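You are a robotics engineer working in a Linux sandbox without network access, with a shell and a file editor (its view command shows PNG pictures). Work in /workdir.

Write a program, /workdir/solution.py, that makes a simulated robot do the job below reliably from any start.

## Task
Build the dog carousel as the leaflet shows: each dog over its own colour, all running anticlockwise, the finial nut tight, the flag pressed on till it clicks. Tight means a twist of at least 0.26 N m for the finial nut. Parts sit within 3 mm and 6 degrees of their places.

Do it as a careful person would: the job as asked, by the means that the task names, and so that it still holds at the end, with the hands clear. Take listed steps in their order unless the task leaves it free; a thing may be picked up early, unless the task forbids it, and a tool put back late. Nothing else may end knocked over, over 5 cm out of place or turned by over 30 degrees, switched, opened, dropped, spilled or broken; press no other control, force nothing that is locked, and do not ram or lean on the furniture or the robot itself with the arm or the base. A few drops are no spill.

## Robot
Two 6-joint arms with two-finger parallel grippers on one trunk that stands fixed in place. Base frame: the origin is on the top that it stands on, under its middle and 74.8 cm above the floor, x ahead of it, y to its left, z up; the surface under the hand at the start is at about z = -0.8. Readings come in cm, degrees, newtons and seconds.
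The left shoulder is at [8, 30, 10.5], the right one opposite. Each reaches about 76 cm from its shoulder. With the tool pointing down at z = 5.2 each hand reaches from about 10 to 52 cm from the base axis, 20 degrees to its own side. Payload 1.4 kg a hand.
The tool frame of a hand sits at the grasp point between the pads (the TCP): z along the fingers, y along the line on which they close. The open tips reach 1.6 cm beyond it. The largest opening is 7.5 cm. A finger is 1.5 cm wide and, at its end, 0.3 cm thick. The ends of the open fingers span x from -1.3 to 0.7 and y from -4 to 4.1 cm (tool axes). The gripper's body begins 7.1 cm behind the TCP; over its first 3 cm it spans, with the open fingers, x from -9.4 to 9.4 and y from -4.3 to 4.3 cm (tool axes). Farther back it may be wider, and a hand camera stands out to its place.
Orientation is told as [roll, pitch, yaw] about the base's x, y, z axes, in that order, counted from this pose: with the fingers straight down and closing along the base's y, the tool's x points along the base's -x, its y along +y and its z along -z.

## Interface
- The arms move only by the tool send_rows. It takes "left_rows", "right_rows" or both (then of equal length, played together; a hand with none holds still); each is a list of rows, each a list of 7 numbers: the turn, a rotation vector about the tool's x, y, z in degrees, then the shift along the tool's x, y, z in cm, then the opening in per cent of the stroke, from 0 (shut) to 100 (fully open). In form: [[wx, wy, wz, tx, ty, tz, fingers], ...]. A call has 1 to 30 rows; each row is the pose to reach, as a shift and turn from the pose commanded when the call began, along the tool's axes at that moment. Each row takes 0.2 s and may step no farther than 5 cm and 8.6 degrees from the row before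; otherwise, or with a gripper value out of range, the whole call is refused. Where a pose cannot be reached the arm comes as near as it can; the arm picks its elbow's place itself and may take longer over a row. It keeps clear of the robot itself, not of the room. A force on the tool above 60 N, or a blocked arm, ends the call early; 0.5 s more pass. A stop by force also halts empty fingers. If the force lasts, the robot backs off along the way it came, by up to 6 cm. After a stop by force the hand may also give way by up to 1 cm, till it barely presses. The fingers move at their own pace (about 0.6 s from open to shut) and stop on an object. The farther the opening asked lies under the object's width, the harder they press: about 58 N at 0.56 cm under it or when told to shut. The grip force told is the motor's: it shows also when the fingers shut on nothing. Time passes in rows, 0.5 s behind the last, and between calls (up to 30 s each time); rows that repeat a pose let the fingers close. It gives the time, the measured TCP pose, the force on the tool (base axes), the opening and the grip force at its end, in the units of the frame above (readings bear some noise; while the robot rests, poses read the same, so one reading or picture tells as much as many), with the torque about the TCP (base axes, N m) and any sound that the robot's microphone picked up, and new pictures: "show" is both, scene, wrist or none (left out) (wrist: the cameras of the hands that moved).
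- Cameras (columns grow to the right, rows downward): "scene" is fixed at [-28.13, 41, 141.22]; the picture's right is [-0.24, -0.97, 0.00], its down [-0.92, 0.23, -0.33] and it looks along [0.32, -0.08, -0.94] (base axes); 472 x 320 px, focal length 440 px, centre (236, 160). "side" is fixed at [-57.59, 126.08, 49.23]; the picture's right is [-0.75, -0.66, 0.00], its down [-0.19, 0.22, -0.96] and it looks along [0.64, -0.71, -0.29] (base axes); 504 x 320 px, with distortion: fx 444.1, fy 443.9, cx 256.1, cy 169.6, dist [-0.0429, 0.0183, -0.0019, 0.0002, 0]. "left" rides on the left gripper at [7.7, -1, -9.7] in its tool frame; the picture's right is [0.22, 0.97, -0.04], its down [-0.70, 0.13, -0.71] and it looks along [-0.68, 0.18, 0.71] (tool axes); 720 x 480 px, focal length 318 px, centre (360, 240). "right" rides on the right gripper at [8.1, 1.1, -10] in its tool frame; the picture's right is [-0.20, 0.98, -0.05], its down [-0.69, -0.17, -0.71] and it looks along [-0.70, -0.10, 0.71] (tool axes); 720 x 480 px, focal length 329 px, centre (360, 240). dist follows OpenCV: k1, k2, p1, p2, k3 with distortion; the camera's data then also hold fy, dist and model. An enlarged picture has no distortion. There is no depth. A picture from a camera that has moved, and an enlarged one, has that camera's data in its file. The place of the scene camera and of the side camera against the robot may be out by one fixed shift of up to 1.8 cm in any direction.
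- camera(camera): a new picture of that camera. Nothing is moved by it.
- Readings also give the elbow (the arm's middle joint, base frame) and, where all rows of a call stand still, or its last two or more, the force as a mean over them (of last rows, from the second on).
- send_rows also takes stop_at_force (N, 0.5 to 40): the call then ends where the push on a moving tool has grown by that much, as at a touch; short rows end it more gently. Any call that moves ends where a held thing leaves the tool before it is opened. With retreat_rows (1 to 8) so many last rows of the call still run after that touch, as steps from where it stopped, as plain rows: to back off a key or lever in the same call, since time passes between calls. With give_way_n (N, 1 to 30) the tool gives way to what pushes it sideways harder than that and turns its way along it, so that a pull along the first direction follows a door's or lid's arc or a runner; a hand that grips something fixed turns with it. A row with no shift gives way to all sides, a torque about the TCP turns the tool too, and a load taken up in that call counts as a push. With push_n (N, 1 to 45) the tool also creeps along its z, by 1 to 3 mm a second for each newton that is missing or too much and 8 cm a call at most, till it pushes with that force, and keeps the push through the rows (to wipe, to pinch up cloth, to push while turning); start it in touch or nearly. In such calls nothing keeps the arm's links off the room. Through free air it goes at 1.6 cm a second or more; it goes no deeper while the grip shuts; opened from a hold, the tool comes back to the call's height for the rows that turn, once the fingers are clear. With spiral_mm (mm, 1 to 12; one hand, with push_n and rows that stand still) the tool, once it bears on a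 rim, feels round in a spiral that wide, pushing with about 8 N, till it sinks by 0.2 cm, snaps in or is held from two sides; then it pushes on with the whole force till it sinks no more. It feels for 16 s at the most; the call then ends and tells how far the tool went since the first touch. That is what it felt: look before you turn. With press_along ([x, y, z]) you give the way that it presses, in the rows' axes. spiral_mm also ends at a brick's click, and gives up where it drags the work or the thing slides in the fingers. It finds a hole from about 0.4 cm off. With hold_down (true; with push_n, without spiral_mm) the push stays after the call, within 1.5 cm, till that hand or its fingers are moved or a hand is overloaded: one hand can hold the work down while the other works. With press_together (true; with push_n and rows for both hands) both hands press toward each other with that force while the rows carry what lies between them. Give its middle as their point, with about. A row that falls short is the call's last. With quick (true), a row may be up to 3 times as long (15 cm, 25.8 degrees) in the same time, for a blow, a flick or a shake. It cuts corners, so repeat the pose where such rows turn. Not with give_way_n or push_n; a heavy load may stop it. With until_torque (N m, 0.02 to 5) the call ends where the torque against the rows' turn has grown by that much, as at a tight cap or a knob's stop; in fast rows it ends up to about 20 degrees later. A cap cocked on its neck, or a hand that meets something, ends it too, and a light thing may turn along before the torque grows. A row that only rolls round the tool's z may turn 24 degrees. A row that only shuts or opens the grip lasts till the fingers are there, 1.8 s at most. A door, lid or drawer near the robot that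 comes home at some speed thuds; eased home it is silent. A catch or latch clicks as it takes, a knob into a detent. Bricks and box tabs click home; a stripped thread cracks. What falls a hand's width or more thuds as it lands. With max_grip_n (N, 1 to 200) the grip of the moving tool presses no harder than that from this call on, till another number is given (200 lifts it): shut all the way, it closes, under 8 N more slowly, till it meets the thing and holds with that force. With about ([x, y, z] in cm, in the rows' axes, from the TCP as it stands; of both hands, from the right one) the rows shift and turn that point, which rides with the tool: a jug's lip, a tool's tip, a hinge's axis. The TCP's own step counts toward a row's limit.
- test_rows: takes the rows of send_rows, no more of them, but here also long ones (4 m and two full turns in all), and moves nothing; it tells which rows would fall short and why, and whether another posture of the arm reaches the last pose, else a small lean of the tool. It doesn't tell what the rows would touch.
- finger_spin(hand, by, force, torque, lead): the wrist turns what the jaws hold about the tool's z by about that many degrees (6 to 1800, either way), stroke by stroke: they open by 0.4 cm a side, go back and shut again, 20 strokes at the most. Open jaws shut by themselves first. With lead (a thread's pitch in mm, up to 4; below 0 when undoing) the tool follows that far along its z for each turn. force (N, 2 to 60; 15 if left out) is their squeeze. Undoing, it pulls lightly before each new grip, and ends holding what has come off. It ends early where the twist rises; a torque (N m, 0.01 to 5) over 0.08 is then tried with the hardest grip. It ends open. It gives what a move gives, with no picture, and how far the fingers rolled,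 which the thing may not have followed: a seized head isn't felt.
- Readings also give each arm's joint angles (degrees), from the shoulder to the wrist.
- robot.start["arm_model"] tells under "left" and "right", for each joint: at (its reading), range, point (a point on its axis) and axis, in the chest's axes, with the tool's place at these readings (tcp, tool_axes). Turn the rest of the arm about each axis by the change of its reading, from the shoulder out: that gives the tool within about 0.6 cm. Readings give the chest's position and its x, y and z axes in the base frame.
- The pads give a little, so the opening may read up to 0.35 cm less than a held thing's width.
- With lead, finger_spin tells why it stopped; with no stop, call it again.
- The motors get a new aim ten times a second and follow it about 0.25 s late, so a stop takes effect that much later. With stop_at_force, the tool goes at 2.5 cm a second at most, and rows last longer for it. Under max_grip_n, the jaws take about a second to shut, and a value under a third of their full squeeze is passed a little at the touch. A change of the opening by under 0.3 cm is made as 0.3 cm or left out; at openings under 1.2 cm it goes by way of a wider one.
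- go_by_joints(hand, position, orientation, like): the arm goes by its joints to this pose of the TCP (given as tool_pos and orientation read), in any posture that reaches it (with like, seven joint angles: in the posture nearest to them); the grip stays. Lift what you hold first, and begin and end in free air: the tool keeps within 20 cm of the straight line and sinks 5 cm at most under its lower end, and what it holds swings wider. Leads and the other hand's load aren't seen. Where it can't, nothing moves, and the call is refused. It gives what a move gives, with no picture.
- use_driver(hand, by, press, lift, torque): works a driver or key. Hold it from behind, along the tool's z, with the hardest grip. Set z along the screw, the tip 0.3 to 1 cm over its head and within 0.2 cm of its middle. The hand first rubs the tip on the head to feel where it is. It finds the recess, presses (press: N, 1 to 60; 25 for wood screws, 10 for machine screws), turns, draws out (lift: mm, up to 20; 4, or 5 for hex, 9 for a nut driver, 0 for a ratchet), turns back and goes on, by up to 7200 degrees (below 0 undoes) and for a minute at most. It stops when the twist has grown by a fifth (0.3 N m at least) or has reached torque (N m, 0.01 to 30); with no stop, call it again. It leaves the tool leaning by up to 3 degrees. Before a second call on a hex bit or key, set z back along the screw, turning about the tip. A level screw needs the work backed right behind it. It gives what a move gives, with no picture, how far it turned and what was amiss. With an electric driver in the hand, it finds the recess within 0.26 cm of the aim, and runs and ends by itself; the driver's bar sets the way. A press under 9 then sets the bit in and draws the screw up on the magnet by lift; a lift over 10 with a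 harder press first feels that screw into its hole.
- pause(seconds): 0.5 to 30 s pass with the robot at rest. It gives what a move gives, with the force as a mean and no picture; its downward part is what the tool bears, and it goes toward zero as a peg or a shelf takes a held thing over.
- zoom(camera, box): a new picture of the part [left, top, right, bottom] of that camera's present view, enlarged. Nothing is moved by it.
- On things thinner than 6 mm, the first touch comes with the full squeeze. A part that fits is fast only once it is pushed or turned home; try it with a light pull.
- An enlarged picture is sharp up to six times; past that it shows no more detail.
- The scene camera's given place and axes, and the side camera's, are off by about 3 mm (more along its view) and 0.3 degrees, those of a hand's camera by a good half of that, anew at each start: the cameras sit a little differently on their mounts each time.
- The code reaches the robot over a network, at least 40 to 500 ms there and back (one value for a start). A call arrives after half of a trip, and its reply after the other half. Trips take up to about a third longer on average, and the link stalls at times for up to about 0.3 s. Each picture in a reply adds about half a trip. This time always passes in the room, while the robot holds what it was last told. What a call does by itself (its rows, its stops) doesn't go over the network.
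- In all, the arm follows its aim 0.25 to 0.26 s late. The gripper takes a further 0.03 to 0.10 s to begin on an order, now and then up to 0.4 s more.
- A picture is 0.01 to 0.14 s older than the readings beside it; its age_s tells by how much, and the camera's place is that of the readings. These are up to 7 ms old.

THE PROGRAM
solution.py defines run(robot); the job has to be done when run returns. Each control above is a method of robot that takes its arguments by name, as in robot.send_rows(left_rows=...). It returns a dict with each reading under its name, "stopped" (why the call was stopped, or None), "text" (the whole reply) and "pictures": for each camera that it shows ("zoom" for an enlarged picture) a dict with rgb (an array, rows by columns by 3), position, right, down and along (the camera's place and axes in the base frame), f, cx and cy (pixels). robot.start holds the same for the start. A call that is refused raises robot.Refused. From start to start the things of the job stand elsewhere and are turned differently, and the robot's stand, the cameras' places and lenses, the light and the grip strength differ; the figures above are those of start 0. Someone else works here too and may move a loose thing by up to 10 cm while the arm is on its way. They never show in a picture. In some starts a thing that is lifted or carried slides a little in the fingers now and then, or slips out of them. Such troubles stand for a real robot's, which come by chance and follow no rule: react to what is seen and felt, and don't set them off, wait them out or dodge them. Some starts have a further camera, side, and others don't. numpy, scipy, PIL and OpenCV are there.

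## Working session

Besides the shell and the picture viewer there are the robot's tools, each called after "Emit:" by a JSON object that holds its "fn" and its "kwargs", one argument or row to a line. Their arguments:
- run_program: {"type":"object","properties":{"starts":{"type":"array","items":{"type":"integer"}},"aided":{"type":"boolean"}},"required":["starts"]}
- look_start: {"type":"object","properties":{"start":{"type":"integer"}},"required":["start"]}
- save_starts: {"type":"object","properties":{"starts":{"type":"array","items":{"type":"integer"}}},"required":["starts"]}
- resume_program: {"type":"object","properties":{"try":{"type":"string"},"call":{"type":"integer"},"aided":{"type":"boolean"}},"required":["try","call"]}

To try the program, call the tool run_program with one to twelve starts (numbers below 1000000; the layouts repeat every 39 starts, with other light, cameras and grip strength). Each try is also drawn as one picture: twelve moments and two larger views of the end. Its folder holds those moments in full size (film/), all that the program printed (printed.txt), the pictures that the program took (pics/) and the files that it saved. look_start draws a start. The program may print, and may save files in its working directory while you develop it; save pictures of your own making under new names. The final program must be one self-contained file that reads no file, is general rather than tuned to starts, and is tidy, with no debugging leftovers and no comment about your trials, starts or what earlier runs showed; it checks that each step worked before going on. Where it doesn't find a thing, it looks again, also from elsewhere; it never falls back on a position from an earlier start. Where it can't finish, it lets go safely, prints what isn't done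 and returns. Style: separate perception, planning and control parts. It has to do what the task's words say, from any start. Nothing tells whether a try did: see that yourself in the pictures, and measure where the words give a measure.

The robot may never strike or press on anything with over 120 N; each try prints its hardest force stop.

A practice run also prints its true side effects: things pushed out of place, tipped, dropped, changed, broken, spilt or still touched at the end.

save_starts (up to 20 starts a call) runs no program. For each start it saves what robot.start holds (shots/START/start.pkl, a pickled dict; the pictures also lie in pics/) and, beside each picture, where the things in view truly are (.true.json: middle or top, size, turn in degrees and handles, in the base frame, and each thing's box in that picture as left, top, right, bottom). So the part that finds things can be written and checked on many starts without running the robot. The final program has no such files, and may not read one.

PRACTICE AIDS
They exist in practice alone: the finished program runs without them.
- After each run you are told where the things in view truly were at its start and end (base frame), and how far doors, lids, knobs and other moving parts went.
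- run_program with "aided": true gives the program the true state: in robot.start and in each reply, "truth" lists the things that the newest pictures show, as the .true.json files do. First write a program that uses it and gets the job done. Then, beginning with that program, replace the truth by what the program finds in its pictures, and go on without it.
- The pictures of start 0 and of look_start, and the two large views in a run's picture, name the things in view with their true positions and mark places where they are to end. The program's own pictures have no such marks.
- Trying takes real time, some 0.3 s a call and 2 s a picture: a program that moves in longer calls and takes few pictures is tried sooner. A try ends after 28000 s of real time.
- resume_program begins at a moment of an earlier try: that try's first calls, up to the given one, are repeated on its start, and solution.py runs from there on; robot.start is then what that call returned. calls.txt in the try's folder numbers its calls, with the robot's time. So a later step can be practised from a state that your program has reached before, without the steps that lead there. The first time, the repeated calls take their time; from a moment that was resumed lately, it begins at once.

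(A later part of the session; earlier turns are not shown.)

```bash
cd /workdir && cat src/m_arm.py src/n_mover.py src/o_scout.py
```

```text
# ======================================================================================
# Control: one arm
# ======================================================================================

class Trouble(Exception):
    """A step did not work out; it may be tried afresh."""


class Arm:
    """Moves one soft arm. Each joint trails its aim by its play, which is made up for here."""

    PLAY = np.array([0.16, 0.53, 0.5, 0.5, 0.45, 0.36])
    HELD_UP = 6.0  # a joint that trails by more than this is not free
    WRIST_FRICTION = 0.08  # N m in the reading of a twist about the vertical

    def __init__(self, robot, name):
        self.robot, self.name = robot, name
        self.nominal, self.kinematics = (Kinematics(robot.start["arm_model"][name]) for _ in range(2))
        self._read(robot.start)
        self._restart(self.reading)
        self.opening, self.clicked = 100.0, False
        camera = robot.start["pictures"][name]
        self.lens = inverse(self.reading) @ Picture.told(camera)
        self.field = np.array([camera["cx"], camera["cy"]]) / camera["f"]
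        self.body = Body(self.kinematics, self.lens[:3, 3])

    def where(self):
        """The tool's true pose, as far as the arm is calibrated."""
        return self.kinematics.forward(self.joints)

    def eye(self):
        return place(self.where(), self.lens[:3, 3])

    def spheres(self):
        centres, radii = self.body.spheres(self.joints, self.width)
        return np.column_stack([centres[0], radii])

    def screen(self, margin=0.2):
        """Spheres for all of the arm that may stand in a camera's way."""
        return np.vstack([self.spheres(), self.body.root(self.joints)]) + [0, 0, 0, margin]

    def follow(self, waypoints, pace=3.5, touching=False, **options):
        """Moves through joint waypoints, by at most pace (cm) a row. Tells why it was stopped, if so."""
        aims, begin = [], self.joints
        at = self.goal if touching else self.joints
        for joints in self._paced([at, *waypoints], pace):
            step = np.where(np.abs(joints - at) > 0.05, joints - at, 0.0)
            self.lag = self.lag + np.where(step, 0.7, 0.3) * (np.sign(step) * self.PLAY - self.lag)
            self.wander = self.wander * math.exp(-np.abs(step).max() / 2)
            at = at + step
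            aims.append(at + self.lag + self.sag + self.wander)
        self.goal = at
        stopped = self.send(self._tools(aims), **options)
        if not stopped and not touching:
            trail, went = aims[-1] - self.joints - self.sag, self.joints - begin
            if np.abs(trail + self.sag).max() > self.HELD_UP:
                self._let_up()
                return "held up"
            self.lag = np.where(went * np.sign(self.lag) > 0.12, np.sign(self.lag) * self.PLAY,
                                np.clip(trail - self.wander, -self.PLAY, self.PLAY))
            self.sag, self.wander = self.sag + 0.2 * (trail - self.lag), 0.8 * (trail - self.lag)
            self.goal = self.joints
        return stopped

    def line(self, tool, pace=1.0, touching=False, **options):
        """Moves the tool straight to a pose."""
        start = self.kinematics.forward(self.goal)
        distance, angle = gap(start, tool)
        count = int(max(distance, angle / 3)) + 1
        joints, margin = self.kinematics.solve([blend(start, tool, (k + 1) / count) for k in range(count)])
        if margin.min() < -0.9:
            raise Trouble(f"the {self.name} arm is at the end of its reach")
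        return self.follow(joints, pace, touching, **options)

    def settle(self, tool, tolerance=0.06, point=(0, 0, 0), pace=1.0, tries=6):
        """Moves straight to a pose and corrects until a point that rides on the tool is there."""
        for _ in range(tries):
            if self.line(tool, pace):
                raise Trouble(f"the {self.name} arm was stopped")
            if norm(place(self.where(), point) - place(tool, point)) < tolerance:
                break

    def lower(self, tool, step=0.12, give=0.5):
        """Creeps down to a pose, till it is there or held up. Tells by how much it stays short."""
        sag, wander, free = self.sag, self.wander, self._pressing()
        softness = max(1.0, self._below(self.nominal.lead(self.joints, PAD)[0]) / 0.3)
        step, give = step * softness, give * softness
        for _ in range(int(3 * (self.where()[2, 3] - tool[2, 3]) / step) + 8):
            left = self.where()[2, 3] - tool[2, 3]
            if left < 0.05 or self._pressing() - free > give or self.line(shifted(tool, max(left - step, 0) * UP), 0.5):
                break
        short = self.where()[2, 3] - tool[2, 3]
        if self._pressing() - free > 0.25:
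            self.sag, self.wander = sag, 0 * wander
            self.follow([self.joints])
        return short

    def _pressing(self):
        """How far the aim lies below the tool, beyond the joints' play."""
        return self._below(self.sag + self.wander)

    def _below(self, lead):
        return self.reading[2, 3] - self.nominal.forward(self.joints + lead)[2, 3]

    def press(self, tools, forces, **options):
        """Leads the tool through poses, one a row, while its pads press down with the given forces."""
        joints = self.kinematics.solve(tools)[0]
        lag = np.clip(np.diff(joints, axis=0, prepend=[self.goal]) / 0.1, -1, 1) * self.PLAY
        aims = joints + self.sag + lag + np.reshape(forces, (-1, 1)) * self.kinematics.lead(joints, PAD)
        self.goal = joints[-1]
        return self.send(self._tools(aims), **options)

    def ease(self, force):
        """Takes back the force with which the tool presses down."""
        forces = np.linspace(force, 0, int(force / 5) + 2)[1:]
        self.press([self.where()] * len(forces), forces)

    def twist(self):
        """The torque with which the held thing resists a clockwise turn."""
        return self.torque[2] - self.WRIST_FRICTION

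    def open(self, width):
        opening = float(np.clip(100 * width / STROKE, 0, 100))
        if abs(opening - self.opening) > 1:
            self.opening = opening
            self.send([self.aim] * 2)

    def shut(self, force):
        self.opening, self.clicked = 0.0, False
        self.send([self.aim] * 4, max_grip_n=force)

    def holds(self, width):
        return -0.5 < self.width - width < 0.3

    def send(self, aims, **options):
        """Sends commanded poses as rows. Tells why the arm fell short of them, or None."""
        steps = [self.aim]
        for aim in aims:
            distance, angle = gap(steps[-1], aim)
            count, last = int(max(distance / 4.9, angle / 8.4)) + 1, steps[-1]
            steps += [blend(last, aim, (k + 1) / count) for k in range(count)]
        for first in range(1, len(steps), 30):
            moves = inverse(self.aim) @ np.array(steps[first:first + 30])
            rows = [[*turn_vector(m[:3, :3]).tolist(), *m[:3, 3].tolist(), self.opening] for m in moves]
            try:
                reply = self.robot.send_rows(**{self.name + "_rows": rows}, **options)
            except self.robot.Refused as refusal:
                raise Trouble(f"the {self.name} arm refused a move: {refusal}") from refusal
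            self.clicked |= bool(re.search(r"heard.*(click|snap)", reply["text"]))
            self.aim = steps[first + len(rows) - 1]
            self._read(reply)
            if reply["stopped"]:
                self._restart(self.reading)
                return reply["stopped"]
            if "out of reach" in reply["text"]:
                self._let_up()
                return "out of reach"
        return None

    def _let_up(self):
        """Makes the present pose the commanded one."""
        place_now = {key: self.reply[f"{self.name}_{reading}"] for key, reading in
                     (("position", "tool_pos"), ("orientation", "orientation"), ("like", "joint angles"))}
        with contextlib.suppress(self.robot.Refused):
            reply, self.aim = self.robot.go_by_joints(hand=self.name, **place_now), self.reading
            self._read(reply)
        self._restart(self.aim)

    def _tools(self, aims):
        return self.nominal.chain(np.clip(aims, *(self.nominal.limits + [0.3, -0.3]).T))[0]

    def _paced(self, waypoints, pace):
        """One set of joint angles for each row, slower towards both ends."""
        dense = np.vstack([np.linspace(a, b, int(np.abs(b - a).max() / 2) + 2) for a, b in zip(waypoints, waypoints[1:])])
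        tools = self.nominal.chain(dense)[0]
        shift, swing = (np.sqrt((np.diff(part, axis=0) ** 2).sum((1, 2))) for part in (tools[:, :3, 3:], tools[:, :3, :3]))
        run = np.concatenate([[0], np.cumsum(np.maximum(shift, 20 * swing) + 1e-9)])
        marks = [0.0]
        while marks[-1] < run[-1]:
            marks.append(marks[-1] + min(pace, 0.8 + marks[-1], 0.4 + 0.45 * (run[-1] - marks[-1])))
        return np.stack([np.interp(marks[1:], run, column) for column in dense.T], 1)

    def _read(self, reply):
        rotation = Rotation.from_euler("xyz", reply[self.name + "_orientation"], degrees=True).as_matrix()
        self.reading = pose(reply[self.name + "_tool_pos"], rotation @ POINTING_DOWN)
        self.joints = self.nominal.joints(self.reading)
        self.width, self.reply = float(reply[self.name + "_width"]), reply
        self.force, self.torque = (np.array(reply[self.name + key], float) for key in ("_force", "_torque"))

    def _restart(self, aim):
        self.aim, self.goal = aim, self.joints
        self.lag, self.sag, self.wander = np.zeros((3, 6))


# ======================================================================================
# Control: both arms on their ways
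# ======================================================================================

SLIM = 1.5  # opening of an idle hand


class Mover:
    """Brings the arms from place to place, clear of the work and of each other."""

    PARKING = {"left": (112, 20), "right": (0, 35)}

    def __init__(self, world, planner, arms):
        self.world, self.planner, self.arms = world, planner, arms

    def other(self, arm):
        return self.arms[arm is self.arms[0]]

    def space(self, arm, beside=None):
        """The arm's free space, with the other arm as it stands or in the given postures."""
        other, held = self.other(arm), self.world.on(arm)
        load = spheres_of(held[0].kind, held[0].frame, self.world.scale) if held else None
        more = [block for joints in ([other.joints] if beside is None else beside)
                for block in other.body.blocks(joints, ARM_GAP)]
        return self.planner.space(arm, arm.width, load=load, more=more + self.world.clutter)

    def folded(self, arm, choice=0):
        return np.array([arm.kinematics.sense * self.PARKING[arm.name][choice], -25.0, 85.0, 70.0, 90.0, 0.0])

    def rise(self, arm):
        """Takes a hand straight up and folds the arm, high over anything that may stand on the table."""
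        tool, route = arm.where(), []
        across = unit(np.cross(tool[:3, 3] - arm.kinematics.base, UP))
        for height in np.arange(2.0, 31.0 - tool[2, 3], 2.0):
            joints, margin = arm.kinematics.solve([shifted(turned_about(tool, tool[:3, 3], lean * across), height * UP)
                                                   for lean in range(0, 80, 2)])
            route.append(joints[(margin > 2).argmax()])
        self.go(arm, route + [np.append(arm.joints[0], self.folded(arm)[1:])])

    def go(self, arm, route):
        stopped = arm.follow(route)
        if stopped:
            raise Trouble(f"the {arm.name} arm was stopped: {stopped}")

    def park(self, arm, choice=0):
        self.travel(arm, self.folded(arm, choice), False)

    def make_room(self, arm, postures):
        """Parks the other arm if it is in the way of these postures."""
        other = self.other(arm)
        blocks = other.body.blocks(other.joints, ARM_GAP)
        if Space(arm.body, blocks, -np.inf, arm.width).clearance(postures).min() < 2:
            self.park(other)

    def travel(self, arm, joints, may_park=True, wanted=2.0):
        if np.abs(joints - arm.joints).max() < 0.05:
            return
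        if arm.kinematics.margin(joints) < 0:
            raise Trouble(f"the {arm.name} arm cannot reach so far")
        if may_park:
            self.make_room(arm, np.linspace(arm.joints, joints, 12)[2:])
        route = self.space(arm).path(arm.joints, joints, wanted, 150)
        if route is None and may_park:
            self.park(self.other(arm))
        route = route or self.space(arm).path(arm.joints, joints, 1.0)
        if route is None:
            raise Trouble(f"the {arm.name} arm has no free way")
        self.go(arm, route[1:])

    def withdraw(self, arm):
        """Lifts a hand straight up until it and its load are clear of the work."""
        tools = [shifted(arm.where(), height * UP) for height in np.arange(0, 22, 0.5)]
        arm.line(tools[self.space(arm, []).tool_clearance(tools, 1.5).argmax()])

    def viewpoint(self, arm, point, marks, shunned, beside=None):
        if not self.world.on(arm):
            arm.open(SLIM)
        blocks = self.planner.stands() + self.world.blocks()
        return watch_posture(arm, self.space(arm, beside), blocks, self.other(arm).screen(), point, marks, shunned)

    def take_up(self, arm, joints):
        """Brings an arm into a posture from which to look. Gives the arm, or None if it cannot get there."""
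        try:
            if joints is not None:
                self.travel(arm, joints, False)
                return arm
        except Trouble:
            pass
        return None

    def watcher(self, arm, point, marks, postures, shunned=()):
        """Brings the other arm's camera to bear on a point at which this arm works. Gives that arm, or None."""
        other = self.other(arm)
        return self.take_up(other, self.viewpoint(other, point, marks, [arm.eye(), *shunned], postures)[0])

    def look(self, marks, shunned=()):
        """Brings a hand camera to bear on some points, not from where it has been. Gives that arm, or None."""
        point = np.append(marks[:, :2].mean(0), marks[:, 2].max())
        arm, idle = self.planner.nearest(pose(point))
        self.park(idle)
        joints, cost = self.viewpoint(arm, point, marks, shunned)
        if cost > 3 + len(shunned):
            self.park(arm)
            other_joints, other_cost = self.viewpoint(idle, point, marks, shunned)
            if other_cost < cost:
                arm, joints = idle, other_joints
        return self.take_up(arm, joints)


# ======================================================================================
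# Control: looking round
# ======================================================================================

class Scout:
    """Moves the cameras so as to learn, and to keep track of, where everything is."""

    def __init__(self, world, eyes, mover):
        self.world, self.eyes, self.mover, self.arms = world, eyes, mover, mover.arms
        self.eyes_on = collections.defaultdict(list)  # for each part, the places from which it has been looked at

    def survey(self):
        """Finds the kit, and calibrates both arms against it."""
        for arm in self.arms:
            self.mover.rise(arm)
            arm.open(SLIM)
        if not any(self.eyes.lay_out(*self.overview(choice, self.overview(1 - choice))) for choice in (0, 1)):
            raise Trouble("the deck is not in sight")
        for arm, scale_spread in zip(self.mover.planner.nearest(self.world.deck.where()), (0.007, 0)):
            self.calibrate(arm, scale_spread)
        self.eyes.review()

    def overview(self, parking, earlier=None):
        for arm in self.arms:
            self.mover.park(arm, parking)
        return self.eyes.scene(earlier)

    def calibrate(self, arm, scale_spread):
        """Looks at the kit from those postures that tell the most about the arm."""
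        calibration = Calibration(arm, self.world.deck.where()[:3, 3], scale_spread)
        options = list(tour_postures(arm, self.mover.space(arm), self.world))
        slopes, looks = [calibration.expected(joints)[1] for joints in options], 0
        for _ in range(min(20, len(options))):
            gains = [np.linalg.slogdet(calibration.doubt(slope))[1] - np.abs(joints - arm.joints).max() / 400
                     for joints, slope in zip(options, slopes)]
            best = int(np.argmax(gains)) if looks else 0
            del slopes[best]
            with contextlib.suppress(Trouble):
                self.mover.travel(arm, options.pop(best), wanted=5.0)
                looks += self.eyes.calibrate(calibration)
            if looks >= 11:
                break
        if looks < 3:
            raise Trouble(f"the {arm.name} hand's camera does not make out the kit")
        self.eyes.adopt(calibration)
        self.mover.park(arm)

    def views(self, part, count):
        """Near pictures of a part from several sides."""
        eyes, marks = self.eyes_on[part], self.world.outline(part)
        for _ in range(count):
            arm = self.mover.look(marks, eyes[-2:])
            if arm:
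                eyes.append(arm.eye())
                around = self.world.outline(part, part.parent or part)
                yield self.eyes.hand(arm, np.vstack([around + 2 * heading(a) for a in range(0, 360, 90)]))

    def undisturbed(self):
        """Whether the big things on the table still stand where they stood."""
        big = [part for part in self.world.all("deck", "rack", "column", "ceiling", "roof")
               if part.parent is None and part.known()]
        return self.eyes.check(self.eyes.glance(big), big)

    def confirm(self):
        """Looks closely at all that is in doubt. Tells whether it was what it seemed."""
        doubtful = [part for part in self.world.things() if not part.sure]
        for part in filter(Part.known, doubtful):
            if part.parent:
                part.sure = self.seated(part)
            elif pictures := list(self.views(part, 2)):
                self.eyes.identify(part, pictures)
            if part.known() and not part.sure:
                part.lose()
        return all(part.sure for part in doubtful)

    def seated(self, part):
        """Whether a part is seen from any side on its pin or in its hole, at any height."""
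        seat, stroke = part.where(), self.world.stroke(part.kind)
        others = [shifted(seat, height * UP) for height in np.arange(0.8, stroke + 0.4, 0.8)]
        others += [seat @ spin(angle) for angle in range(20, 360, 20) if part.kind in DOGS + ("flag",)]
        for picture in self.views(part, 3):
            if self.eyes.locate(part, [picture]) is not None:
                return True
            if not part.known() or self.eyes.inspect(part, [picture], others):
                return part.known()
        return False

    def seek(self, part):
        """Looks for whatever is missing, in ever new pictures until this part and the deck are found."""
        world = self.world
        for search in self._searches(part):
            for _ in range(3):
                self.eyes.find(search)
                if self.confirm():
                    break
            if part.known() and world.deck.known():
                return
        missing = world.deck if not world.deck.known() else part.parent or part
        missing.mistaken = []
        raise Trouble(f"the {missing.name} is not to be found")

    def _searches(self, part):
        world, eyes = self.world, self.eyes
        for parking in (0, 1):
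            picture, hidden = self.overview(parking)
            things = [(thing, picture.project(thing.where()[:3, 3])[0]) for thing in world.on(None) if thing.known()]
            eyes.check(picture, [thing for thing, (x, y) in things
                                 if picture.shows(np.array([x, y])) and not hidden[int(y), int(x)]])
            yield eyes.search(picture, hidden)
        low, high = world.area.min(0) - 5, world.area.max(0) + 15
        spots = list(np.mgrid[low[0]:high[0]:20, low[1]:high[1]:20].reshape(2, -1).T)
        first = world.area.mean(0) if part.last is None else part.last[:2, 3]
        for spot in sorted([first] + spots, key=lambda spot: norm(spot - first)):
            marks = np.append(spot, world.table + 1) + [12 * heading(a) for a in range(0, 360, 30)]
            arm = self.mover.look(marks)
            if arm:
                picture = eyes.hand(arm, marks)
                picture.rest([])
                yield eyes.search(picture)
```

```bash
cd /workdir && cat src/p_build.py
```

```text
# ======================================================================================
# Control: the job
# ======================================================================================

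NOMINAL_TABLE = 0.4
PATIENCE = 12  # attempts for one part
GRIP_FORCE = {"ceiling": 40, "roof": 40, "nut": 45, "flag": 60, "column": 30}
ENTRY = {  # how deep a part creeps at first, and from what depth on its pin or hole holds it
    "foot": (1.8, 1.3), "column": (1.8, 1.3), "pole": (1.4, 0.9), "ceiling": (2.8, 2.3), "roof": (2.8, 2.3),
    "nut": (1.1, 0.35), "flag": (1.0, 0.45), **dict.fromkeys(DOGS, (1.2, 0.8)),
}
HARDEST_GRIP = 200
RUNNING_FORCE, TIGHTENING_FORCES, CLICK_FORCE = 9.0, (16.0, 22.0, 10.0), 45.0  # down the mast
SNUG_TORQUE, ENOUGH_TORQUE, TIGHT_TORQUE = 0.15, 0.3, 0.38
SWINGS, NUT_TURNS = (120, 100, 80, 50), 10


class Builder:
    def __init__(self, robot):
        self.arms = [Arm(robot, name) for name in ("left", "right")]
        self.world = World(NOMINAL_TABLE)
        self.eyes = Eyes(robot, self.world, self.arms)
        self.planner = Planner(self.world, self.arms)
        self.mover = Mover(self.world, self.planner, self.arms)
        self.scout = Scout(self.world, self.eyes, self.mover)
        self.move, self.twist = None, 0.0

    def build(self):
        """Mounts part after part. A step that does not work out is planned afresh from what is seen then."""
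        attempts = collections.Counter()
        while part := self.planner.next_part():
            attempts[part] += 1
            if attempts[part] > PATIENCE:
                raise Trouble(f"the {part.name} could not be mounted")
            try:
                self.advance(part)
            except Trouble as trouble:
                print(f"Trying again: {trouble}")
                self.recover(part)

    def advance(self, part):
        """Takes the next step with a part."""
        world = self.world
        if not self.scout.confirm() or world.unsettled or not (part.known() and world.deck.known()):
            world.unsettled = False
            self.scout.seek(part)
        elif part.parent is world.deck:
            {"nut": self.tighten, "flag": self.click}.get(part.kind, self.accept)(part)
            part.done = True
        else:
            held = [replace(self.move, hold=part.frame, cost=0.0)] if part.holder() else None
            move = self.choose(part, self.planner.move(part, held))
            if not held:
                self.take(part, move)
            (self.seat if move.final else self.lay)(part, move)

    def choose(self, part, move):
        if move is None:
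            part.sure = False
            raise Trouble(f"the hands have no way to handle the {part.name}")
        self.move = move
        return move

    def recover(self, part):
        """Frees the hands after a step has failed, and takes note of what has slipped out of them."""
        for arm in self.arms:
            with contextlib.suppress(Trouble):
                if part.parent is arm and not arm.holds(self.move.width):
                    self.dropped(part)
                if arm.opening == 0 and not self.world.on(arm):
                    arm.open(self.move.width + LOOSEN_BY)
                self.mover.withdraw(arm)

    def dropped(self, part):
        """A part that slips out over its place may have fallen into it; elsewhere it has to be sought."""
        if self.world.deck.known() and norm((part.where() - self.world.seat(part))[:2, 3]) < 1.0:
            self.world.mount(part)
            part.sure = False
        else:
            part.lose()

    def retire(self):
        """Sets down what is still in a hand, and takes both hands away."""
        for arm in self.arms:
            with contextlib.suppress(Trouble):
                for part in self.world.on(arm):
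                    self.lay(part, self.choose(part, self.planner.relay(part, [replace(self.move, hold=part.frame)])))
        for arm in 2 * self.arms:
            with contextlib.suppress(Trouble):
                self.mover.park(arm)

    def undone(self):
        """What is left of the job."""
        return ([f"mounting the {part.name}" for part in self.world.parts if not part.done]
                + ["getting the finial nut tight"] * bool(self.twist < ENOUGH_TORQUE))

    def pictures(self, arm, watcher, *parts):
        return [self.eyes.hand(arm)] + ([self.eyes.hand(watcher, self.world.outline(*parts))] if watcher else [])

    def fail(self, part, move, reason):
        """The trouble of a move that had better not be chosen again."""
        part.failures.append(move)
        return Trouble(reason)

    def approach(self, part, move):
        """Brings the open hand high over a part."""
        arm = move.arm
        tools = [shifted(backed(move.tool, APPROACH), height * UP) for height in (4, 2, 0)]
        try:
            self.mover.make_room(arm, arm.kinematics.joints(move.tool))
            arm.open(move.width + OPEN_BY)
            self.mover.travel(arm, arm.kinematics.joints(tools[self.mover.space(arm).tool_clearance(tools, 1.0).argmax()]))
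        except Trouble as trouble:
            raise self.fail(part, move, trouble) from trouble

    def aim(self, part, move, watcher=None):
        """Corrects the move's tool pose by a look at the part."""
        seen = self.eyes.locate(part, self.pictures(move.arm, watcher, part.parent or part, part))
        if seen is None:
            raise self.fail(part, move, f"the {part.name} is not where it was")
        if is_round(part.kind, seen):
            seen = seen @ spin(bearing((move.tool @ move.hold)[:3, 0]) - bearing(seen[:3, 0]))
        distance, angle = gap(seen, move.tool @ move.hold)
        if distance > 1.5 or angle > 15:
            raise Trouble(f"the {part.name} has moved")
        move.tool = seen @ inverse(move.hold)

    def descend(self, part, move, watcher=None):
        self.aim(part, move, watcher)
        move.arm.settle(backed(move.tool, APPROACH), 0.5, pace=1.5, tries=2)
        move.arm.settle(backed(move.tool, 1.6), 0.15, tries=3)
        self.aim(part, move, watcher)
        move.arm.settle(backed(move.tool, 0.35), 0.1, tries=2)

    def grasp(self, part, move, force=None):
        move.arm.settle(move.tool, 0.07, tries=4)
        move.arm.shut(force or GRIP_FORCE.get(part.kind, 22))
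        if not move.arm.holds(move.width):
            part.sure = False
            raise self.fail(part, move, f"the fingers missed the {part.name}")

    def take(self, part, move):
        arm = move.arm
        self.approach(part, move)
        if not self.scout.undisturbed():
            self.world.unsettled = True
            raise Trouble("something has been moved")
        self.descend(part, move)
        self.grasp(part, move)
        part.frame, part.parent, part.sure = move.hold, arm, True
        arm.settle(shifted(arm.where(), LIFT * UP), tries=1)
        self.mover.withdraw(arm)

    def lay(self, part, move):
        """Sets a part down on the table, to be taken anew."""
        arm, tool = move.arm, move.target @ inverse(part.frame)
        self.mover.travel(arm, arm.kinematics.joints(shifted(tool, LIFT * UP)))
        arm.settle(shifted(tool, 0.8 * UP), 0.15)
        arm.lower(tool, 0.2)
        arm.open(move.width + LOOSEN_BY)
        frame = part.where()
        part.sure = frame[2, 2] > 0.9
        part.put(levelled(frame, self.world.table) if part.sure else move.target)
        arm.line(shifted(arm.where(), (LIFT + 1) * UP))

    def sight(self, part, move, watcher, doubt):
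        """The tool pose with which the held part just meets its pin or hole, and the way up from there."""
        world, carrier = self.world, self.world.carrier(part.kind)
        pictures = self.pictures(move.arm, watcher, part, carrier)
        to_arm = self.eyes.measure(part, pictures, doubt)
        if to_arm is None:
            to_arm = self.eyes.measure(part, pictures, 6.0)
        if to_arm is None:
            world.unsettled, carrier.sure = not self.scout.undisturbed(), False
            raise Trouble(f"the {part.name} is not seen over its place")
        distance, angle = gap(part.frame, move.hold)
        if distance > 1.0 or angle > 7:
            raise Trouble(f"the {part.name} has shifted in the fingers")
        seat = world.seat(part)
        if part.kind not in DOGS:
            seat = pose(seat[:3, 3], levelled(inverse(to_arm) @ part.where(), 0)[:3, :3])
        if carrier is not world.deck:
            seat = carrier.where() @ spin(bearing(seat[:3, 0]) - bearing(carrier.where()[:3, 0]))
            seat = seat @ pose((LEVELS[part.kind][0] - LEVELS[carrier.kind][0]) * world.scale * UP)
        entry = to_arm @ seat @ pose(world.stroke(part.kind) * UP)
        return entry @ inverse(part.frame), entry[:3, 2]

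    def seat(self, part, move):
        """Threads the held part onto its pin or into its hole, watched by both hand cameras."""
        world, arm, stroke = self.world, move.arm, self.world.stroke(part.kind)
        tool, (creep, held_from) = move.target @ inverse(part.frame), ENTRY[part.kind]
        tools = [shifted(tool, height * UP) for height in (stroke + HOVER, move.drop)]
        tools += clockwise(tool, move.target[:3, 3], [FIRST_TURN] * (part.kind == "nut"))
        postures, mouth, eyes = arm.kinematics.solve(tools)[0], UP * DOG_BELLY * (part.kind in DOGS), []
        self.mover.travel(arm, postures[0])
        for attempt in range(6):
            if attempt % 3 == 0:
                marks = world.outline(part, world.carrier(part.kind))
                watcher = self.mover.watcher(arm, place(move.target, mouth + (stroke + 0.3) * UP), marks, postures, eyes)
                eyes += [watcher.eye()] if watcher else []
                entry, up = self.sight(part, move, watcher, 1.5)
                arm.settle(shifted(entry, 0.6 * up), 0.1, place(part.frame, mouth))
            entry, up = self.sight(part, move, watcher, 1.0)
            entry = shifted(entry, 0.1 * (attempt % 3 > 0) * heading(135 * attempt))
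            arm.settle(shifted(entry, 0.35 * up), 0.08, place(part.frame, mouth))
            depth = creep - arm.lower(shifted(entry, -creep * up))
            if 0.45 < depth < held_from:
                depth = creep - arm.lower(shifted(entry, -creep * up), give=0.8)
            if depth > held_from:
                break
            arm.settle(shifted(entry, 0.6 * up), tries=1)
        else:
            raise Trouble(f"the {part.name} does not go into its place")
        if part.kind == "nut":
            self.screw(part, arm, FIRST_TURN)
        elif part.kind != "flag":
            arm.lower(shifted(entry, (move.drop - stroke - 0.3 * (move.drop == 0)) * up), 0.5)
        arm.open(move.width + LOOSEN_BY)
        world.mount(part, max(stroke - depth, 0.25) * (part.kind in ("nut", "flag")))
        arm.line(backed(arm.where(), APPROACH) if part.kind == "flag" else shifted(entry, max(HOVER, 4.5 - stroke) * up), 1.5)
        self.verify(part, arm, watcher)
        part.done = part.kind == "flag" and arm.clicked

    def verify(self, part, arm, watcher):
        """Makes sure that a part is on its pin or in its hole."""
        if self.eyes.locate(part, self.pictures(arm, watcher, part, self.world.deck), 0.2) is None:
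            raise Trouble(f"the {part.name} is not seen in its place")

    def accept(self, part):
        """A part that has stuck on its way down has to be taken off and put on anew."""
        if self.world.height(part) > 0.27:
            part.put(part.where())
            raise Trouble(f"the {part.name} has not slid home")

    def engage(self, part, move, swing=0.0):
        """Puts the open fingers round a part on top of the mast. Gives the arm that watches."""
        top = part.where()[:3, 3]
        postures = move.arm.kinematics.solve(clockwise(move.tool, top, [0, swing / 2, swing]))[0]
        self.approach(part, move)
        watcher = self.mover.watcher(move.arm, top, self.world.outline(part, *self.world.built("roof")), postures)
        if watcher is None:
            self.mover.make_room(move.arm, postures)
        self.descend(part, move, watcher)
        return watcher

    def screw(self, nut, arm, swing):
        """Runs the held nut down, pressing so that the deck stays put. Tells whether it has met resistance."""
        angles = [0, 1, 2.5, 6, *np.linspace(12, swing - 7, int(swing / 8) - 1), swing - 2, swing]
        tools = clockwise(arm.where(), nut.where()[:3, 3], angles)
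        arm.press(tools[:3], RUNNING_FORCE * np.array([0.5, 1, 1]))
        if arm.twist() < SNUG_TORQUE and arm.press(tools[3:], RUNNING_FORCE, until_torque=SNUG_TORQUE):
            return True
        snug = arm.twist() > SNUG_TORQUE
        arm.ease(RUNNING_FORCE)
        return snug

    def wrench(self, nut, arm, swing, force):
        """Turns the held nut on by small steps until it is tight or something slips. Gives the twist that it bore."""
        start, axis, angle, twists = arm.where(), nut.where()[:3, 3], 0.0, [0.0] * 3
        arm.press([start] * 4, np.linspace(0, force, 5)[1:])
        while angle < swing and np.mean(twists[-3:]) < TIGHT_TORQUE and min(twists[-12:]) < SNUG_TORQUE:
            angle += np.clip(7 * (TIGHT_TORQUE - twists[-1]), 0.5, 2.5)
            if arm.press(clockwise(start, axis, [angle]), force):
                raise Trouble(f"the {arm.name} arm was stopped")
            twists.append(arm.twist())
        arm.ease(force)
        return max(np.mean(twists[-count:]) - 0.04 / count for count in (3, 6, 10))

    def tighten(self, nut):
        """Runs the nut down stroke by stroke, then tightens it."""
        move, swing = self.planner.turning(nut, SWINGS, TIGHTENING_FORCES[0])
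        watcher = self.engage(nut, self.choose(nut, move), swing)
        arm, forces, snug = move.arm, list(2 * TIGHTENING_FORCES), False
        for _ in range(int(NUT_TURNS * 360 / swing) + len(forces)):
            self.grasp(nut, move, snug and HARDEST_GRIP)
            if snug:
                self.twist = self.wrench(nut, arm, swing, forces[0])
                snug = self.twist > SNUG_TORQUE
                del forces[:int(snug)]
            else:
                snug = self.screw(nut, arm, swing)
            arm.open(move.width + OPEN_BY)
            if self.twist > ENOUGH_TORQUE or not forces:
                break
            turned = -twist(arm.where(), move.tool)[2]
            self.mover.go(arm, arm.kinematics.solve(clockwise(move.tool, nut.where()[:3, 3], np.linspace(turned, 0, 15)))[0])
            self.aim(nut, move, watcher)
        else:
            raise Trouble("the finial nut does not get tight")
        arm.line(backed(arm.where(), 3.0))
        self.verify(nut, arm, watcher)
        if self.world.height(nut) > 0.35:
            self.twist = 0.0
            raise Trouble("the finial nut is stiff before it is down")

    def push(self, arm):
        """Presses down, harder and harder. Tells whether something has clicked."""
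        start, force, arm.clicked = arm.where(), 0.0, False
        while not arm.clicked and force < CLICK_FORCE and start[2, 3] - arm.where()[2, 3] < 0.8 + 0.03 * force:
            force += 3.0
            if arm.press([start] * 2, [force - 1.5, force]):
                raise Trouble(f"the {arm.name} arm was stopped")
        arm.ease(force)
        return arm.clicked

    def click(self, flag):
        """Sets the fingertips on the cap of the flag that sits loose on its peg, and presses it home."""
        moves = (self.planner.turning(flag, [0], share * CLICK_FORCE)[0] for share in (0.8, 0.6, 0.4))
        move = self.choose(flag, next(filter(None, moves), None))
        arm = move.arm
        watcher = self.engage(flag, move)
        tips, cap = place(move.tool, FINGER_TIPS), place(move.tool @ move.hold, CAP_HEIGHT * self.world.scale * UP)
        tool = shifted(move.tool, cap - np.average(tips, 0, np.exp(5 * (cap[2] - tips[:, 2]))))
        arm.settle(shifted(tool, 0.45 * UP), 0.07)
        arm.open(move.width)
        arm.lower(tool)
        clicked = self.push(arm)
        arm.open(move.width + OPEN_BY)
        arm.line(shifted(arm.where(), APPROACH * UP))
        if not clicked:
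            self.verify(flag, arm, watcher)
            raise self.fail(flag, move, "the flag has not clicked")


def run(robot):
    builder = Builder(robot)
    try:
        builder.scout.survey()
        builder.build()
    except (Trouble, robot.Refused) as trouble:
        print(f"Giving up: {trouble}")
    builder.retire()
    undone = builder.undone()
    print("Not done: " + ", ".join(undone) if undone else "The carousel is built.")
```

```bash
cd /workdir && cat src/c_search.py; cat dev/build.py dev/ed.py exp/lim.py
```

```text
# ======================================================================================
# Perception: searching the table
# ======================================================================================

class Plan:
    """A grid over the table onto which a picture can be laid as seen from above."""

    def __init__(self, picture, low, high, cell):
        self.picture, self.low, self.cell = picture, np.array(low, float), cell
        self.shape = tuple(np.ceil((np.array(high) - self.low) / cell).astype(int))

    def lay(self, image, z):
        corners = np.float32([[0, 0], [0, 50], [50, 0], [50, 50]])
        pixels = self.picture.project(self.point(corners[:, ::-1], z))[0]
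        warp = cv2.getPerspectiveTransform(corners, np.float32(pixels))
        return cv2.warpPerspective(np.float32(image), warp, self.shape[::-1], flags=cv2.WARP_INVERSE_MAP | 1)

    def point(self, index, z):
        return np.insert(self.low + np.asarray(index, float) * self.cell, 2, z, axis=-1)

    def fetched(self, layer, offset):
        """The layer's values at a fixed offset from each cell."""
        shift = np.float32([[1, 0, -offset[1] / self.cell], [0, 1, -offset[0] / self.cell]])
        return cv2.warpAffine(layer, shift, self.shape[::-1], flags=cv2.INTER_NEAREST)

    def blurred(self, layer, width):
        return cv2.GaussianBlur(layer, (0, 0), width / self.cell)

    def peaks(self, scores, angles, z, count):
        """The best few separate poses, from one score layer for each angle."""
        best, angle = np.full(self.shape, -np.inf, np.float32), np.zeros(self.shape, np.float32)
        for score, own in zip(scores, angles):
            angle[score > best] = own
            best = np.maximum(best, score)
        for _ in range(count):
            at = np.unravel_index(best.argmax(), self.shape)
            yield pose(self.point(at, z)) @ spin(angle[at])
            cv2.circle(best, (int(at[1]), int(at[0])), int(3 / self.cell), -1e9, -1)


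def disc(radius):
    return cv2.getStructuringElement(cv2.MORPH_ELLIPSE, (2 * int(radius) + 1,) * 2)


def stitched(whole, tiles, factor):
    """The data of one large picture made of a camera's whole view and enlarged parts of it."""
    rgb = cv2.resize(np.float32(whole["rgb"]), None, fx=factor, fy=factor, interpolation=cv2.INTER_LINEAR)
    out = {**whole, "rgb": rgb, **{key: whole[key] * factor for key in ("f", "cx", "cy")}}
    for tile in tiles:
        k = out["f"] / tile["f"]
        x, y = (out[key] - 0.5 - k * (tile[key] - 0.5) for key in ("cx", "cy"))
        patch, warp = np.float32(tile["rgb"]), np.float32([[k, 0, x], [0, k, y]])
        under = cv2.warpAffine(rgb, warp, patch.shape[1::-1], flags=cv2.WARP_INVERSE_MAP)
        patch *= np.median((under[::4, ::4] + 1) / (patch[::4, ::4] + 1), (0, 1))
        cv2.warpAffine(patch, warp, rgb.shape[1::-1], rgb, borderMode=cv2.BORDER_TRANSPARENT)
    return out


def rack_figures(frame, scale, links, holes):
    poles = [Figure("pole", frame @ pose(hole * scale), scale, links) for hole in holes]
    return [Figure("rack", frame, scale, links)] + poles


def alike(name):
    """Bit mask of the paints that may be mistaken for this one."""
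    def near(a, b):
        if "stripes" in (a, b):
            return a == b or any(near(a if b == "stripes" else b, other) for other in ("red", "cream"))
        (hue, coloured, _), (other_hue, other_coloured, _) = PAINTS[a], PAINTS[b]
        return abs(wrap(hue - other_hue)) < 45 if coloured and other_coloured else coloured == other_coloured
    return sum(1 << PAINT[other] for other in PAINTS if near(name, other))


class Search:
    """Looks for things in one picture of the table."""

    def __init__(self, picture, table, low, high, hidden=None):
        self.picture, self.table, self.low, self.high = picture, table, low, high
        self.eye = picture.now()[:3, 3]
        self.sharpness = picture.f / picture.project(picture.on_level(picture.size / 2, table))[1]
        self.colours = picture.colours(cv2.GaussianBlur(picture.rgb, (0, 0), 0.8))
        self.likeness = functools.cache(lambda name: np.float32(picture.palette.likeness(PAINT[name], *self.colours)))
        self.taken = np.zeros(picture.rgb.shape[:2], np.int32) if hidden is None else -np.int32(hidden)
        self.known, self.walls = [], []

    def like(self, name):
        """How well each pixel suits a paint that no known thing accounts for."""
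        return self.likeness(name) * (self.taken & alike(name) == 0)

    def take(self, figures):
        """Marks things as known, so that nothing else is taken for them."""
        for figure in figures:
            self.known.append(Figure(figure.kind, figure.now(), figure.size(), fitted=False))
            pixels, depth = self.picture.project(place(figure.now(), outline_points(figure.kind) * figure.size()))
            low, high = np.clip([pixels.min(0) - 6, pixels.max(0) + 7], 0, self.picture.size).astype(int)
            grid = np.mgrid[low[0]:high[0]:2, low[1]:high[1]:2].reshape(2, -1).T
            paints = cast([figure], self.eye, self.picture.rays(grid))[1]
            for paint in np.unique(paints[paints != NOTHING]) if depth.min() > 2 else []:
                patch = np.zeros((high - low)[::-1], np.uint8)
                patch[tuple((grid[paints == paint] - low).T[::-1])] = 1
                patch = cv2.dilate(patch, disc(max(2, 0.35 * self.sharpness)))
                self.taken[low[1]:high[1], low[0]:high[0]] |= np.int32(patch) << paint

    def deck(self, scale, scale_spread):
        plan, z = Plan(self.picture, self.low, self.high, 0.4), self.table + DECK_TOP
        layers = {name: plan.blurred(plan.lay(self.like(name), z), 0.5) for name in DOGS}
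        angles = range(0, 360, 8)
        scores = (sum(np.sqrt(plan.fetched(layers[name], RING * scale * heading(angle + 60 * k)) + 1e-4)
                      for k, name in enumerate(DOGS)) for angle in angles)
        decks = [Figure("deck", frame, scale, [Link(frame[:3, 3], [0, 0, 4, 0.4, 0.4, 0, scale_spread])])
                 for frame in plan.peaks(scores, angles, self.table, 3)]
        for deck in decks:
            Fit([self.picture], [deck]).explore(3, 300).refine((5, 3, 2.5))
        deck = max(decks, key=Figure.support)
        return deck if deck.support() > 0.45 else None

    def leaflets(self, deck):
        """Blocks for the sheet that leans behind the deck and for those beside it, found by their lower edges."""
        plan = Plan(self.picture, deck[:2] - 80, deck[:2] + 80, 0.5)
        _, saturation, value = self.colours
        pale = ramp(saturation / hue_of(self.picture.palette.table)[1], 0.7, 0.4) * ramp(value, 0.4, 0.7)
        layers = plan.lay(np.dstack([pale, self._table_like()]), self.table)
        found = []
        for angle in range(-40, 41, 2):
            square = cv2.warpAffine(layers, cv2.getRotationMatrix2D((160, 160), angle, 1), (320, 320),
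                                    flags=cv2.WARP_INVERSE_MAP | cv2.INTER_LINEAR)
            edge = cv2.blur(square[179:222, :, 0] * square[174:217, :, 1], (72, 1), borderType=cv2.BORDER_CONSTANT)
            found += [(edge[row, column], angle, row / 2 + 8.2, column / 2 - 80)
                      for column, row in enumerate(edge.argmax(0))]
        own = max(edge for edge in found if abs(edge[3]) < 14)
        beside = [max((edge for edge in found if side * (edge[3] - own[3]) > 38 and abs(edge[1] - own[1]) <= 8))
                  for side in (-1, 1)]
        frames = [pose(deck) @ spin(angle) @ pose([far, aside, 0], turn([0, 26, 0]))
                  for _, angle, far, aside in [own] + [edge for edge in beside if edge[0] > 0.25]]
        self.walls = [Block(frame @ pose([2, 0, 15]), [2, 22, 15]) for frame in frames]
        return self.walls

    def clutter(self):
        """Whatever else lies about."""
        value = np.float32(self.colours[2])
        reach = disc(max(1, 0.2 * self.sharpness))
        odd = ~self._table_like() | (cv2.erode(value, reach) < 0.55 * cv2.dilate(value, reach))
        odd &= cv2.dilate(np.uint8(self.taken != 0), disc(0.7 * self.sharpness)) == 0
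        plan = Plan(self.picture, self.low, self.high, 0.5)
        return Clutter(plan, plan.blurred(plan.lay(odd, self.table + 1.0), 0.5) > 0.35, self.table)

    def _table_like(self):
        hue, saturation, _ = self.colours
        own_hue, own, _ = hue_of(self.picture.palette.table)
        return (np.abs(wrap(hue - own_hue)) * own < 6) & (saturation > 0.45 * own) & (saturation < own + 0.22)

    def _bands(self):
        """Thin white and thin gold streaks, as on the poles."""
        reach = disc(0.8 * self.sharpness)
        return (cv2.morphologyEx(np.float32(-self.colours[1]), cv2.MORPH_TOPHAT, reach) * self.like("white"),
                cv2.morphologyEx(self.like("gold"), cv2.MORPH_TOPHAT, reach))

    def rack(self, scale, holes):
        """The rack, found by the poles that stand in the given holes."""
        plan = Plan(self.picture, self.low, self.high, 0.2)
        white, gold = (plan.blurred(sum(plan.lay(layer, self.table + z * scale) for z in np.arange(4, 12.2, 0.45)),
                                    0.15) for layer in self._bands())
        pole = np.sqrt(white * np.sqrt(gold + 0.3) + 1e-6)
        angles = np.arange(0, 180 if len(holes) == len(RACK_HOLES) else 360, 4)
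        scores = (sum(plan.fetched(pole, hole) for hole in place(spin(angle), holes * scale))
                  for angle in angles)
        racks = [rack_figures(frame, scale, [Link(frame[:3, 3], [0, 0, 2, 0.2, 0.2, 0])], holes)
                 for frame in plan.peaks(scores, angles, self.table, 12) if self._open(frame[:3, 3])][:4]
        for figures in racks:
            Fit([self.picture], figures + self.known).refine((4, 2.5))
        best = max(racks, key=support_of, default=[])
        return best[0] if support_of(best) > 0.15 else None

    def part(self, kind, scale, level, shunned=(), last=None):
        """The loose part of this kind as a fitted figure, or None. It lies at level, most likely near last."""
        spots = self._spots(kind, level, shunned)
        near = [spot for spot in spots if last is not None and norm(self.picture.on_level(spot, level)[:2] - last[:2, 3]) < 13]
        return self._best(kind, scale, near[:4], level) or self._best(kind, scale, spots[:6], level)

    def guesses(self, kind, scale, spots, level):
        """Scores and poses that the part may have at these pixels, the best first."""
        return sorted((guess for spot in spots for guess in self._guesses(kind, scale, spot, level)), key=lambda g: -g[0])

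    def _best(self, kind, scale, spots, level):
        guesses = self.guesses(kind, scale, spots, level)
        best = None
        for score, frame in guesses[:5]:
            if score > max(0.2, guesses[0][0] - 0.2):
                figure = Figure(kind, frame, scale, [sliding(kind, frame, scale, 6, 0.3)])
                Fit([self.picture], [figure] + self.known).refine((5, 3, 2.5))
                figure.merit = score + figure.support()
                if figure.support() > 0.3 and figure.found > 10 and figure.merit > (best.merit if best else 0.95):
                    best = figure
        return best

    def _open(self, point):
        """Whether a point lies in the searched area with no leaflet before it."""
        sight = point + unit(self.eye - point) * np.arange(0.0, 40.0)[:, None]
        return (((point[:2] > self.low) & (point[:2] < self.high)).all()
                and all(wall.distance(sight).min() > -0.5 for wall in self.walls))

    def _spots(self, kind, level, shunned):
        """Pixels in the middle of patches that have the part's colour and about its size."""
        shrink = min(1.0, 3.0 / self.sharpness)
        size = SHAPES[kind][0][0].bound * (1.8 if kind == "flag" else 1.0) * self.sharpness * shrink

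        def blurred(layer, share):
            small = cv2.resize(layer, None, fx=shrink, fy=shrink, interpolation=cv2.INTER_AREA)
            return cv2.GaussianBlur(small, (0, 0), share * size)

        like = self.like(MAIN_PAINT[kind]) ** 2
        if kind == "pole":
            white, gold = (cv2.GaussianBlur(layer, (0, 0), 0.5 * self.sharpness) for layer in self._bands())
            like = np.sqrt(white * (gold + 0.01))
        answer = blurred(like, 0.45) - blurred(like, 1.0)
        rows, columns = np.nonzero((answer == cv2.dilate(answer, disc(size / 2))) & (answer > 0.1 * answer.max()))
        spots = (np.stack([columns, rows], 1)[np.argsort(-answer[rows, columns])[:60]] + 0.5) / shrink
        return [spot for spot, point in zip(spots, self.picture.on_level(spots, level + 1.0))
                if self._open(point) and all(norm(point[:2] - other[:2, 3]) > 2.5 for other in shunned)]

    def _guesses(self, kind, scale, spot, level):
        """Scores and poses of the part's likeness laid over a spot, for every way that it may lie."""
        bound = np.linalg.norm(outline_points(kind) - middle_of(kind), axis=1).max()
        half, free = (30, 18) if kind == "pole" else (20, 10)
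        step = 1.4 * bound * self.picture.f / self.picture.project(self.picture.on_level(spot, level))[1] / half
        grid = np.float32(spot + step * np.stack(np.mgrid[-half - free:half + free + 1,
                                                          -half - free:half + free + 1][::-1], -1))
        taken = cv2.remap(np.float32(self.taken), grid, None, cv2.INTER_NEAREST).astype(int)
        window = functools.cache(lambda name: cv2.remap(self.likeness(name), grid, None, 1) * (taken & alike(name) == 0))
        rays = self.picture.rays(grid[free:-free, free:-free]).reshape(-1, 3)

        def amount(name, mask):
            return cv2.matchTemplate(window(name), np.float32(mask), cv2.TM_CCORR)

        for rest in rests(kind):
            height = level + place(rest, middle_of(kind))[2] * scale
            doubt = 0.0 if rest[2, 2] > 0.95 or kind in ("flag", "pole") else 0.12 if rest[2, 2] > -0.5 else 0.25
            found = []
            for angle in [0] if is_round(kind, rest) else range(0, 360, 4 if kind == "pole" else 15):
                frame = pose([*self.picture.on_level(spot, height)[:2], level]) @ spin(angle) @ scaled(rest, scale)
                paints = cast([Figure(kind, frame, scale)], self.eye, rays)[1].reshape(2 * half + 1, -1)
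                body = np.uint8(paints != NOTHING)
                ring = cv2.dilate(body, disc(6)) - cv2.dilate(body, disc(1))
                score = sum(amount(list(PAINTS)[p], paints == p) for p in np.unique(paints[body > 0])) / body.sum()
                score -= amount(MAIN_PAINT[kind], ring) / math.sqrt(ring.sum() * body.sum()) + doubt
                y, x = np.unravel_index(score.argmax(), score.shape)
                shift = self.picture.on_level(grid[y + half, x + half], height) - self.picture.on_level(spot, height)
                found.append((float(score[y, x]), shifted(frame, shift)))
            yield from (guess for k, guess in enumerate(found)
                        if guess[0] >= max(found[k - 1][0], found[(k + 1) % len(found)][0]))
"""build.py [--final] [--resume file.pk] [extra.py ...]"""
import sys,glob,base64,re
a=sys.argv[1:];s=''.join(open(f).read() for f in sorted(glob.glob('/workdir/src/*.py')))
if a[:1]!=['--final']:
    s+=open('/workdir/exp/dbg.py').read()
    if a[:1]==['--resume']:
        n=int(re.search(r'/[ks](\d+)_',a[1])[1]);s+=f"\nRESUME_AT={n}\nRESUME={base64.b64encode(open(a[1],'rb').read())!r}\n";a=a[2:];print('resume at',n)
    for f in a:s+='\n\n'+open(f).read()
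compile(s,'solution.py','exec');open('/workdir/solution.py','w').write(s)
def edit(f,*pairs):
    s=open(f).read()
    for a,b in zip(pairs[::2],pairs[1::2]):
        assert s.count(a)==1,(f,a,s.count(a))
        s=s.replace(a,b)
    open(f,'w').write(s)
def between(f,a,b,new):
    s=open(f).read();assert s.count(a)==1,(a,s.count(a));i=s.index(a);j=s.index(b,i+1) if b else len(s)
    open(f,'w').write(s[:i]+new+s[j:])
TR = [0]
hook("Builder", "recover", lambda s, part: TR.__setitem__(0, TR[0] + 1))
def STOP(B, part): return time.time() - TAP.t0 > 4200 or TR[0] >= 12
```

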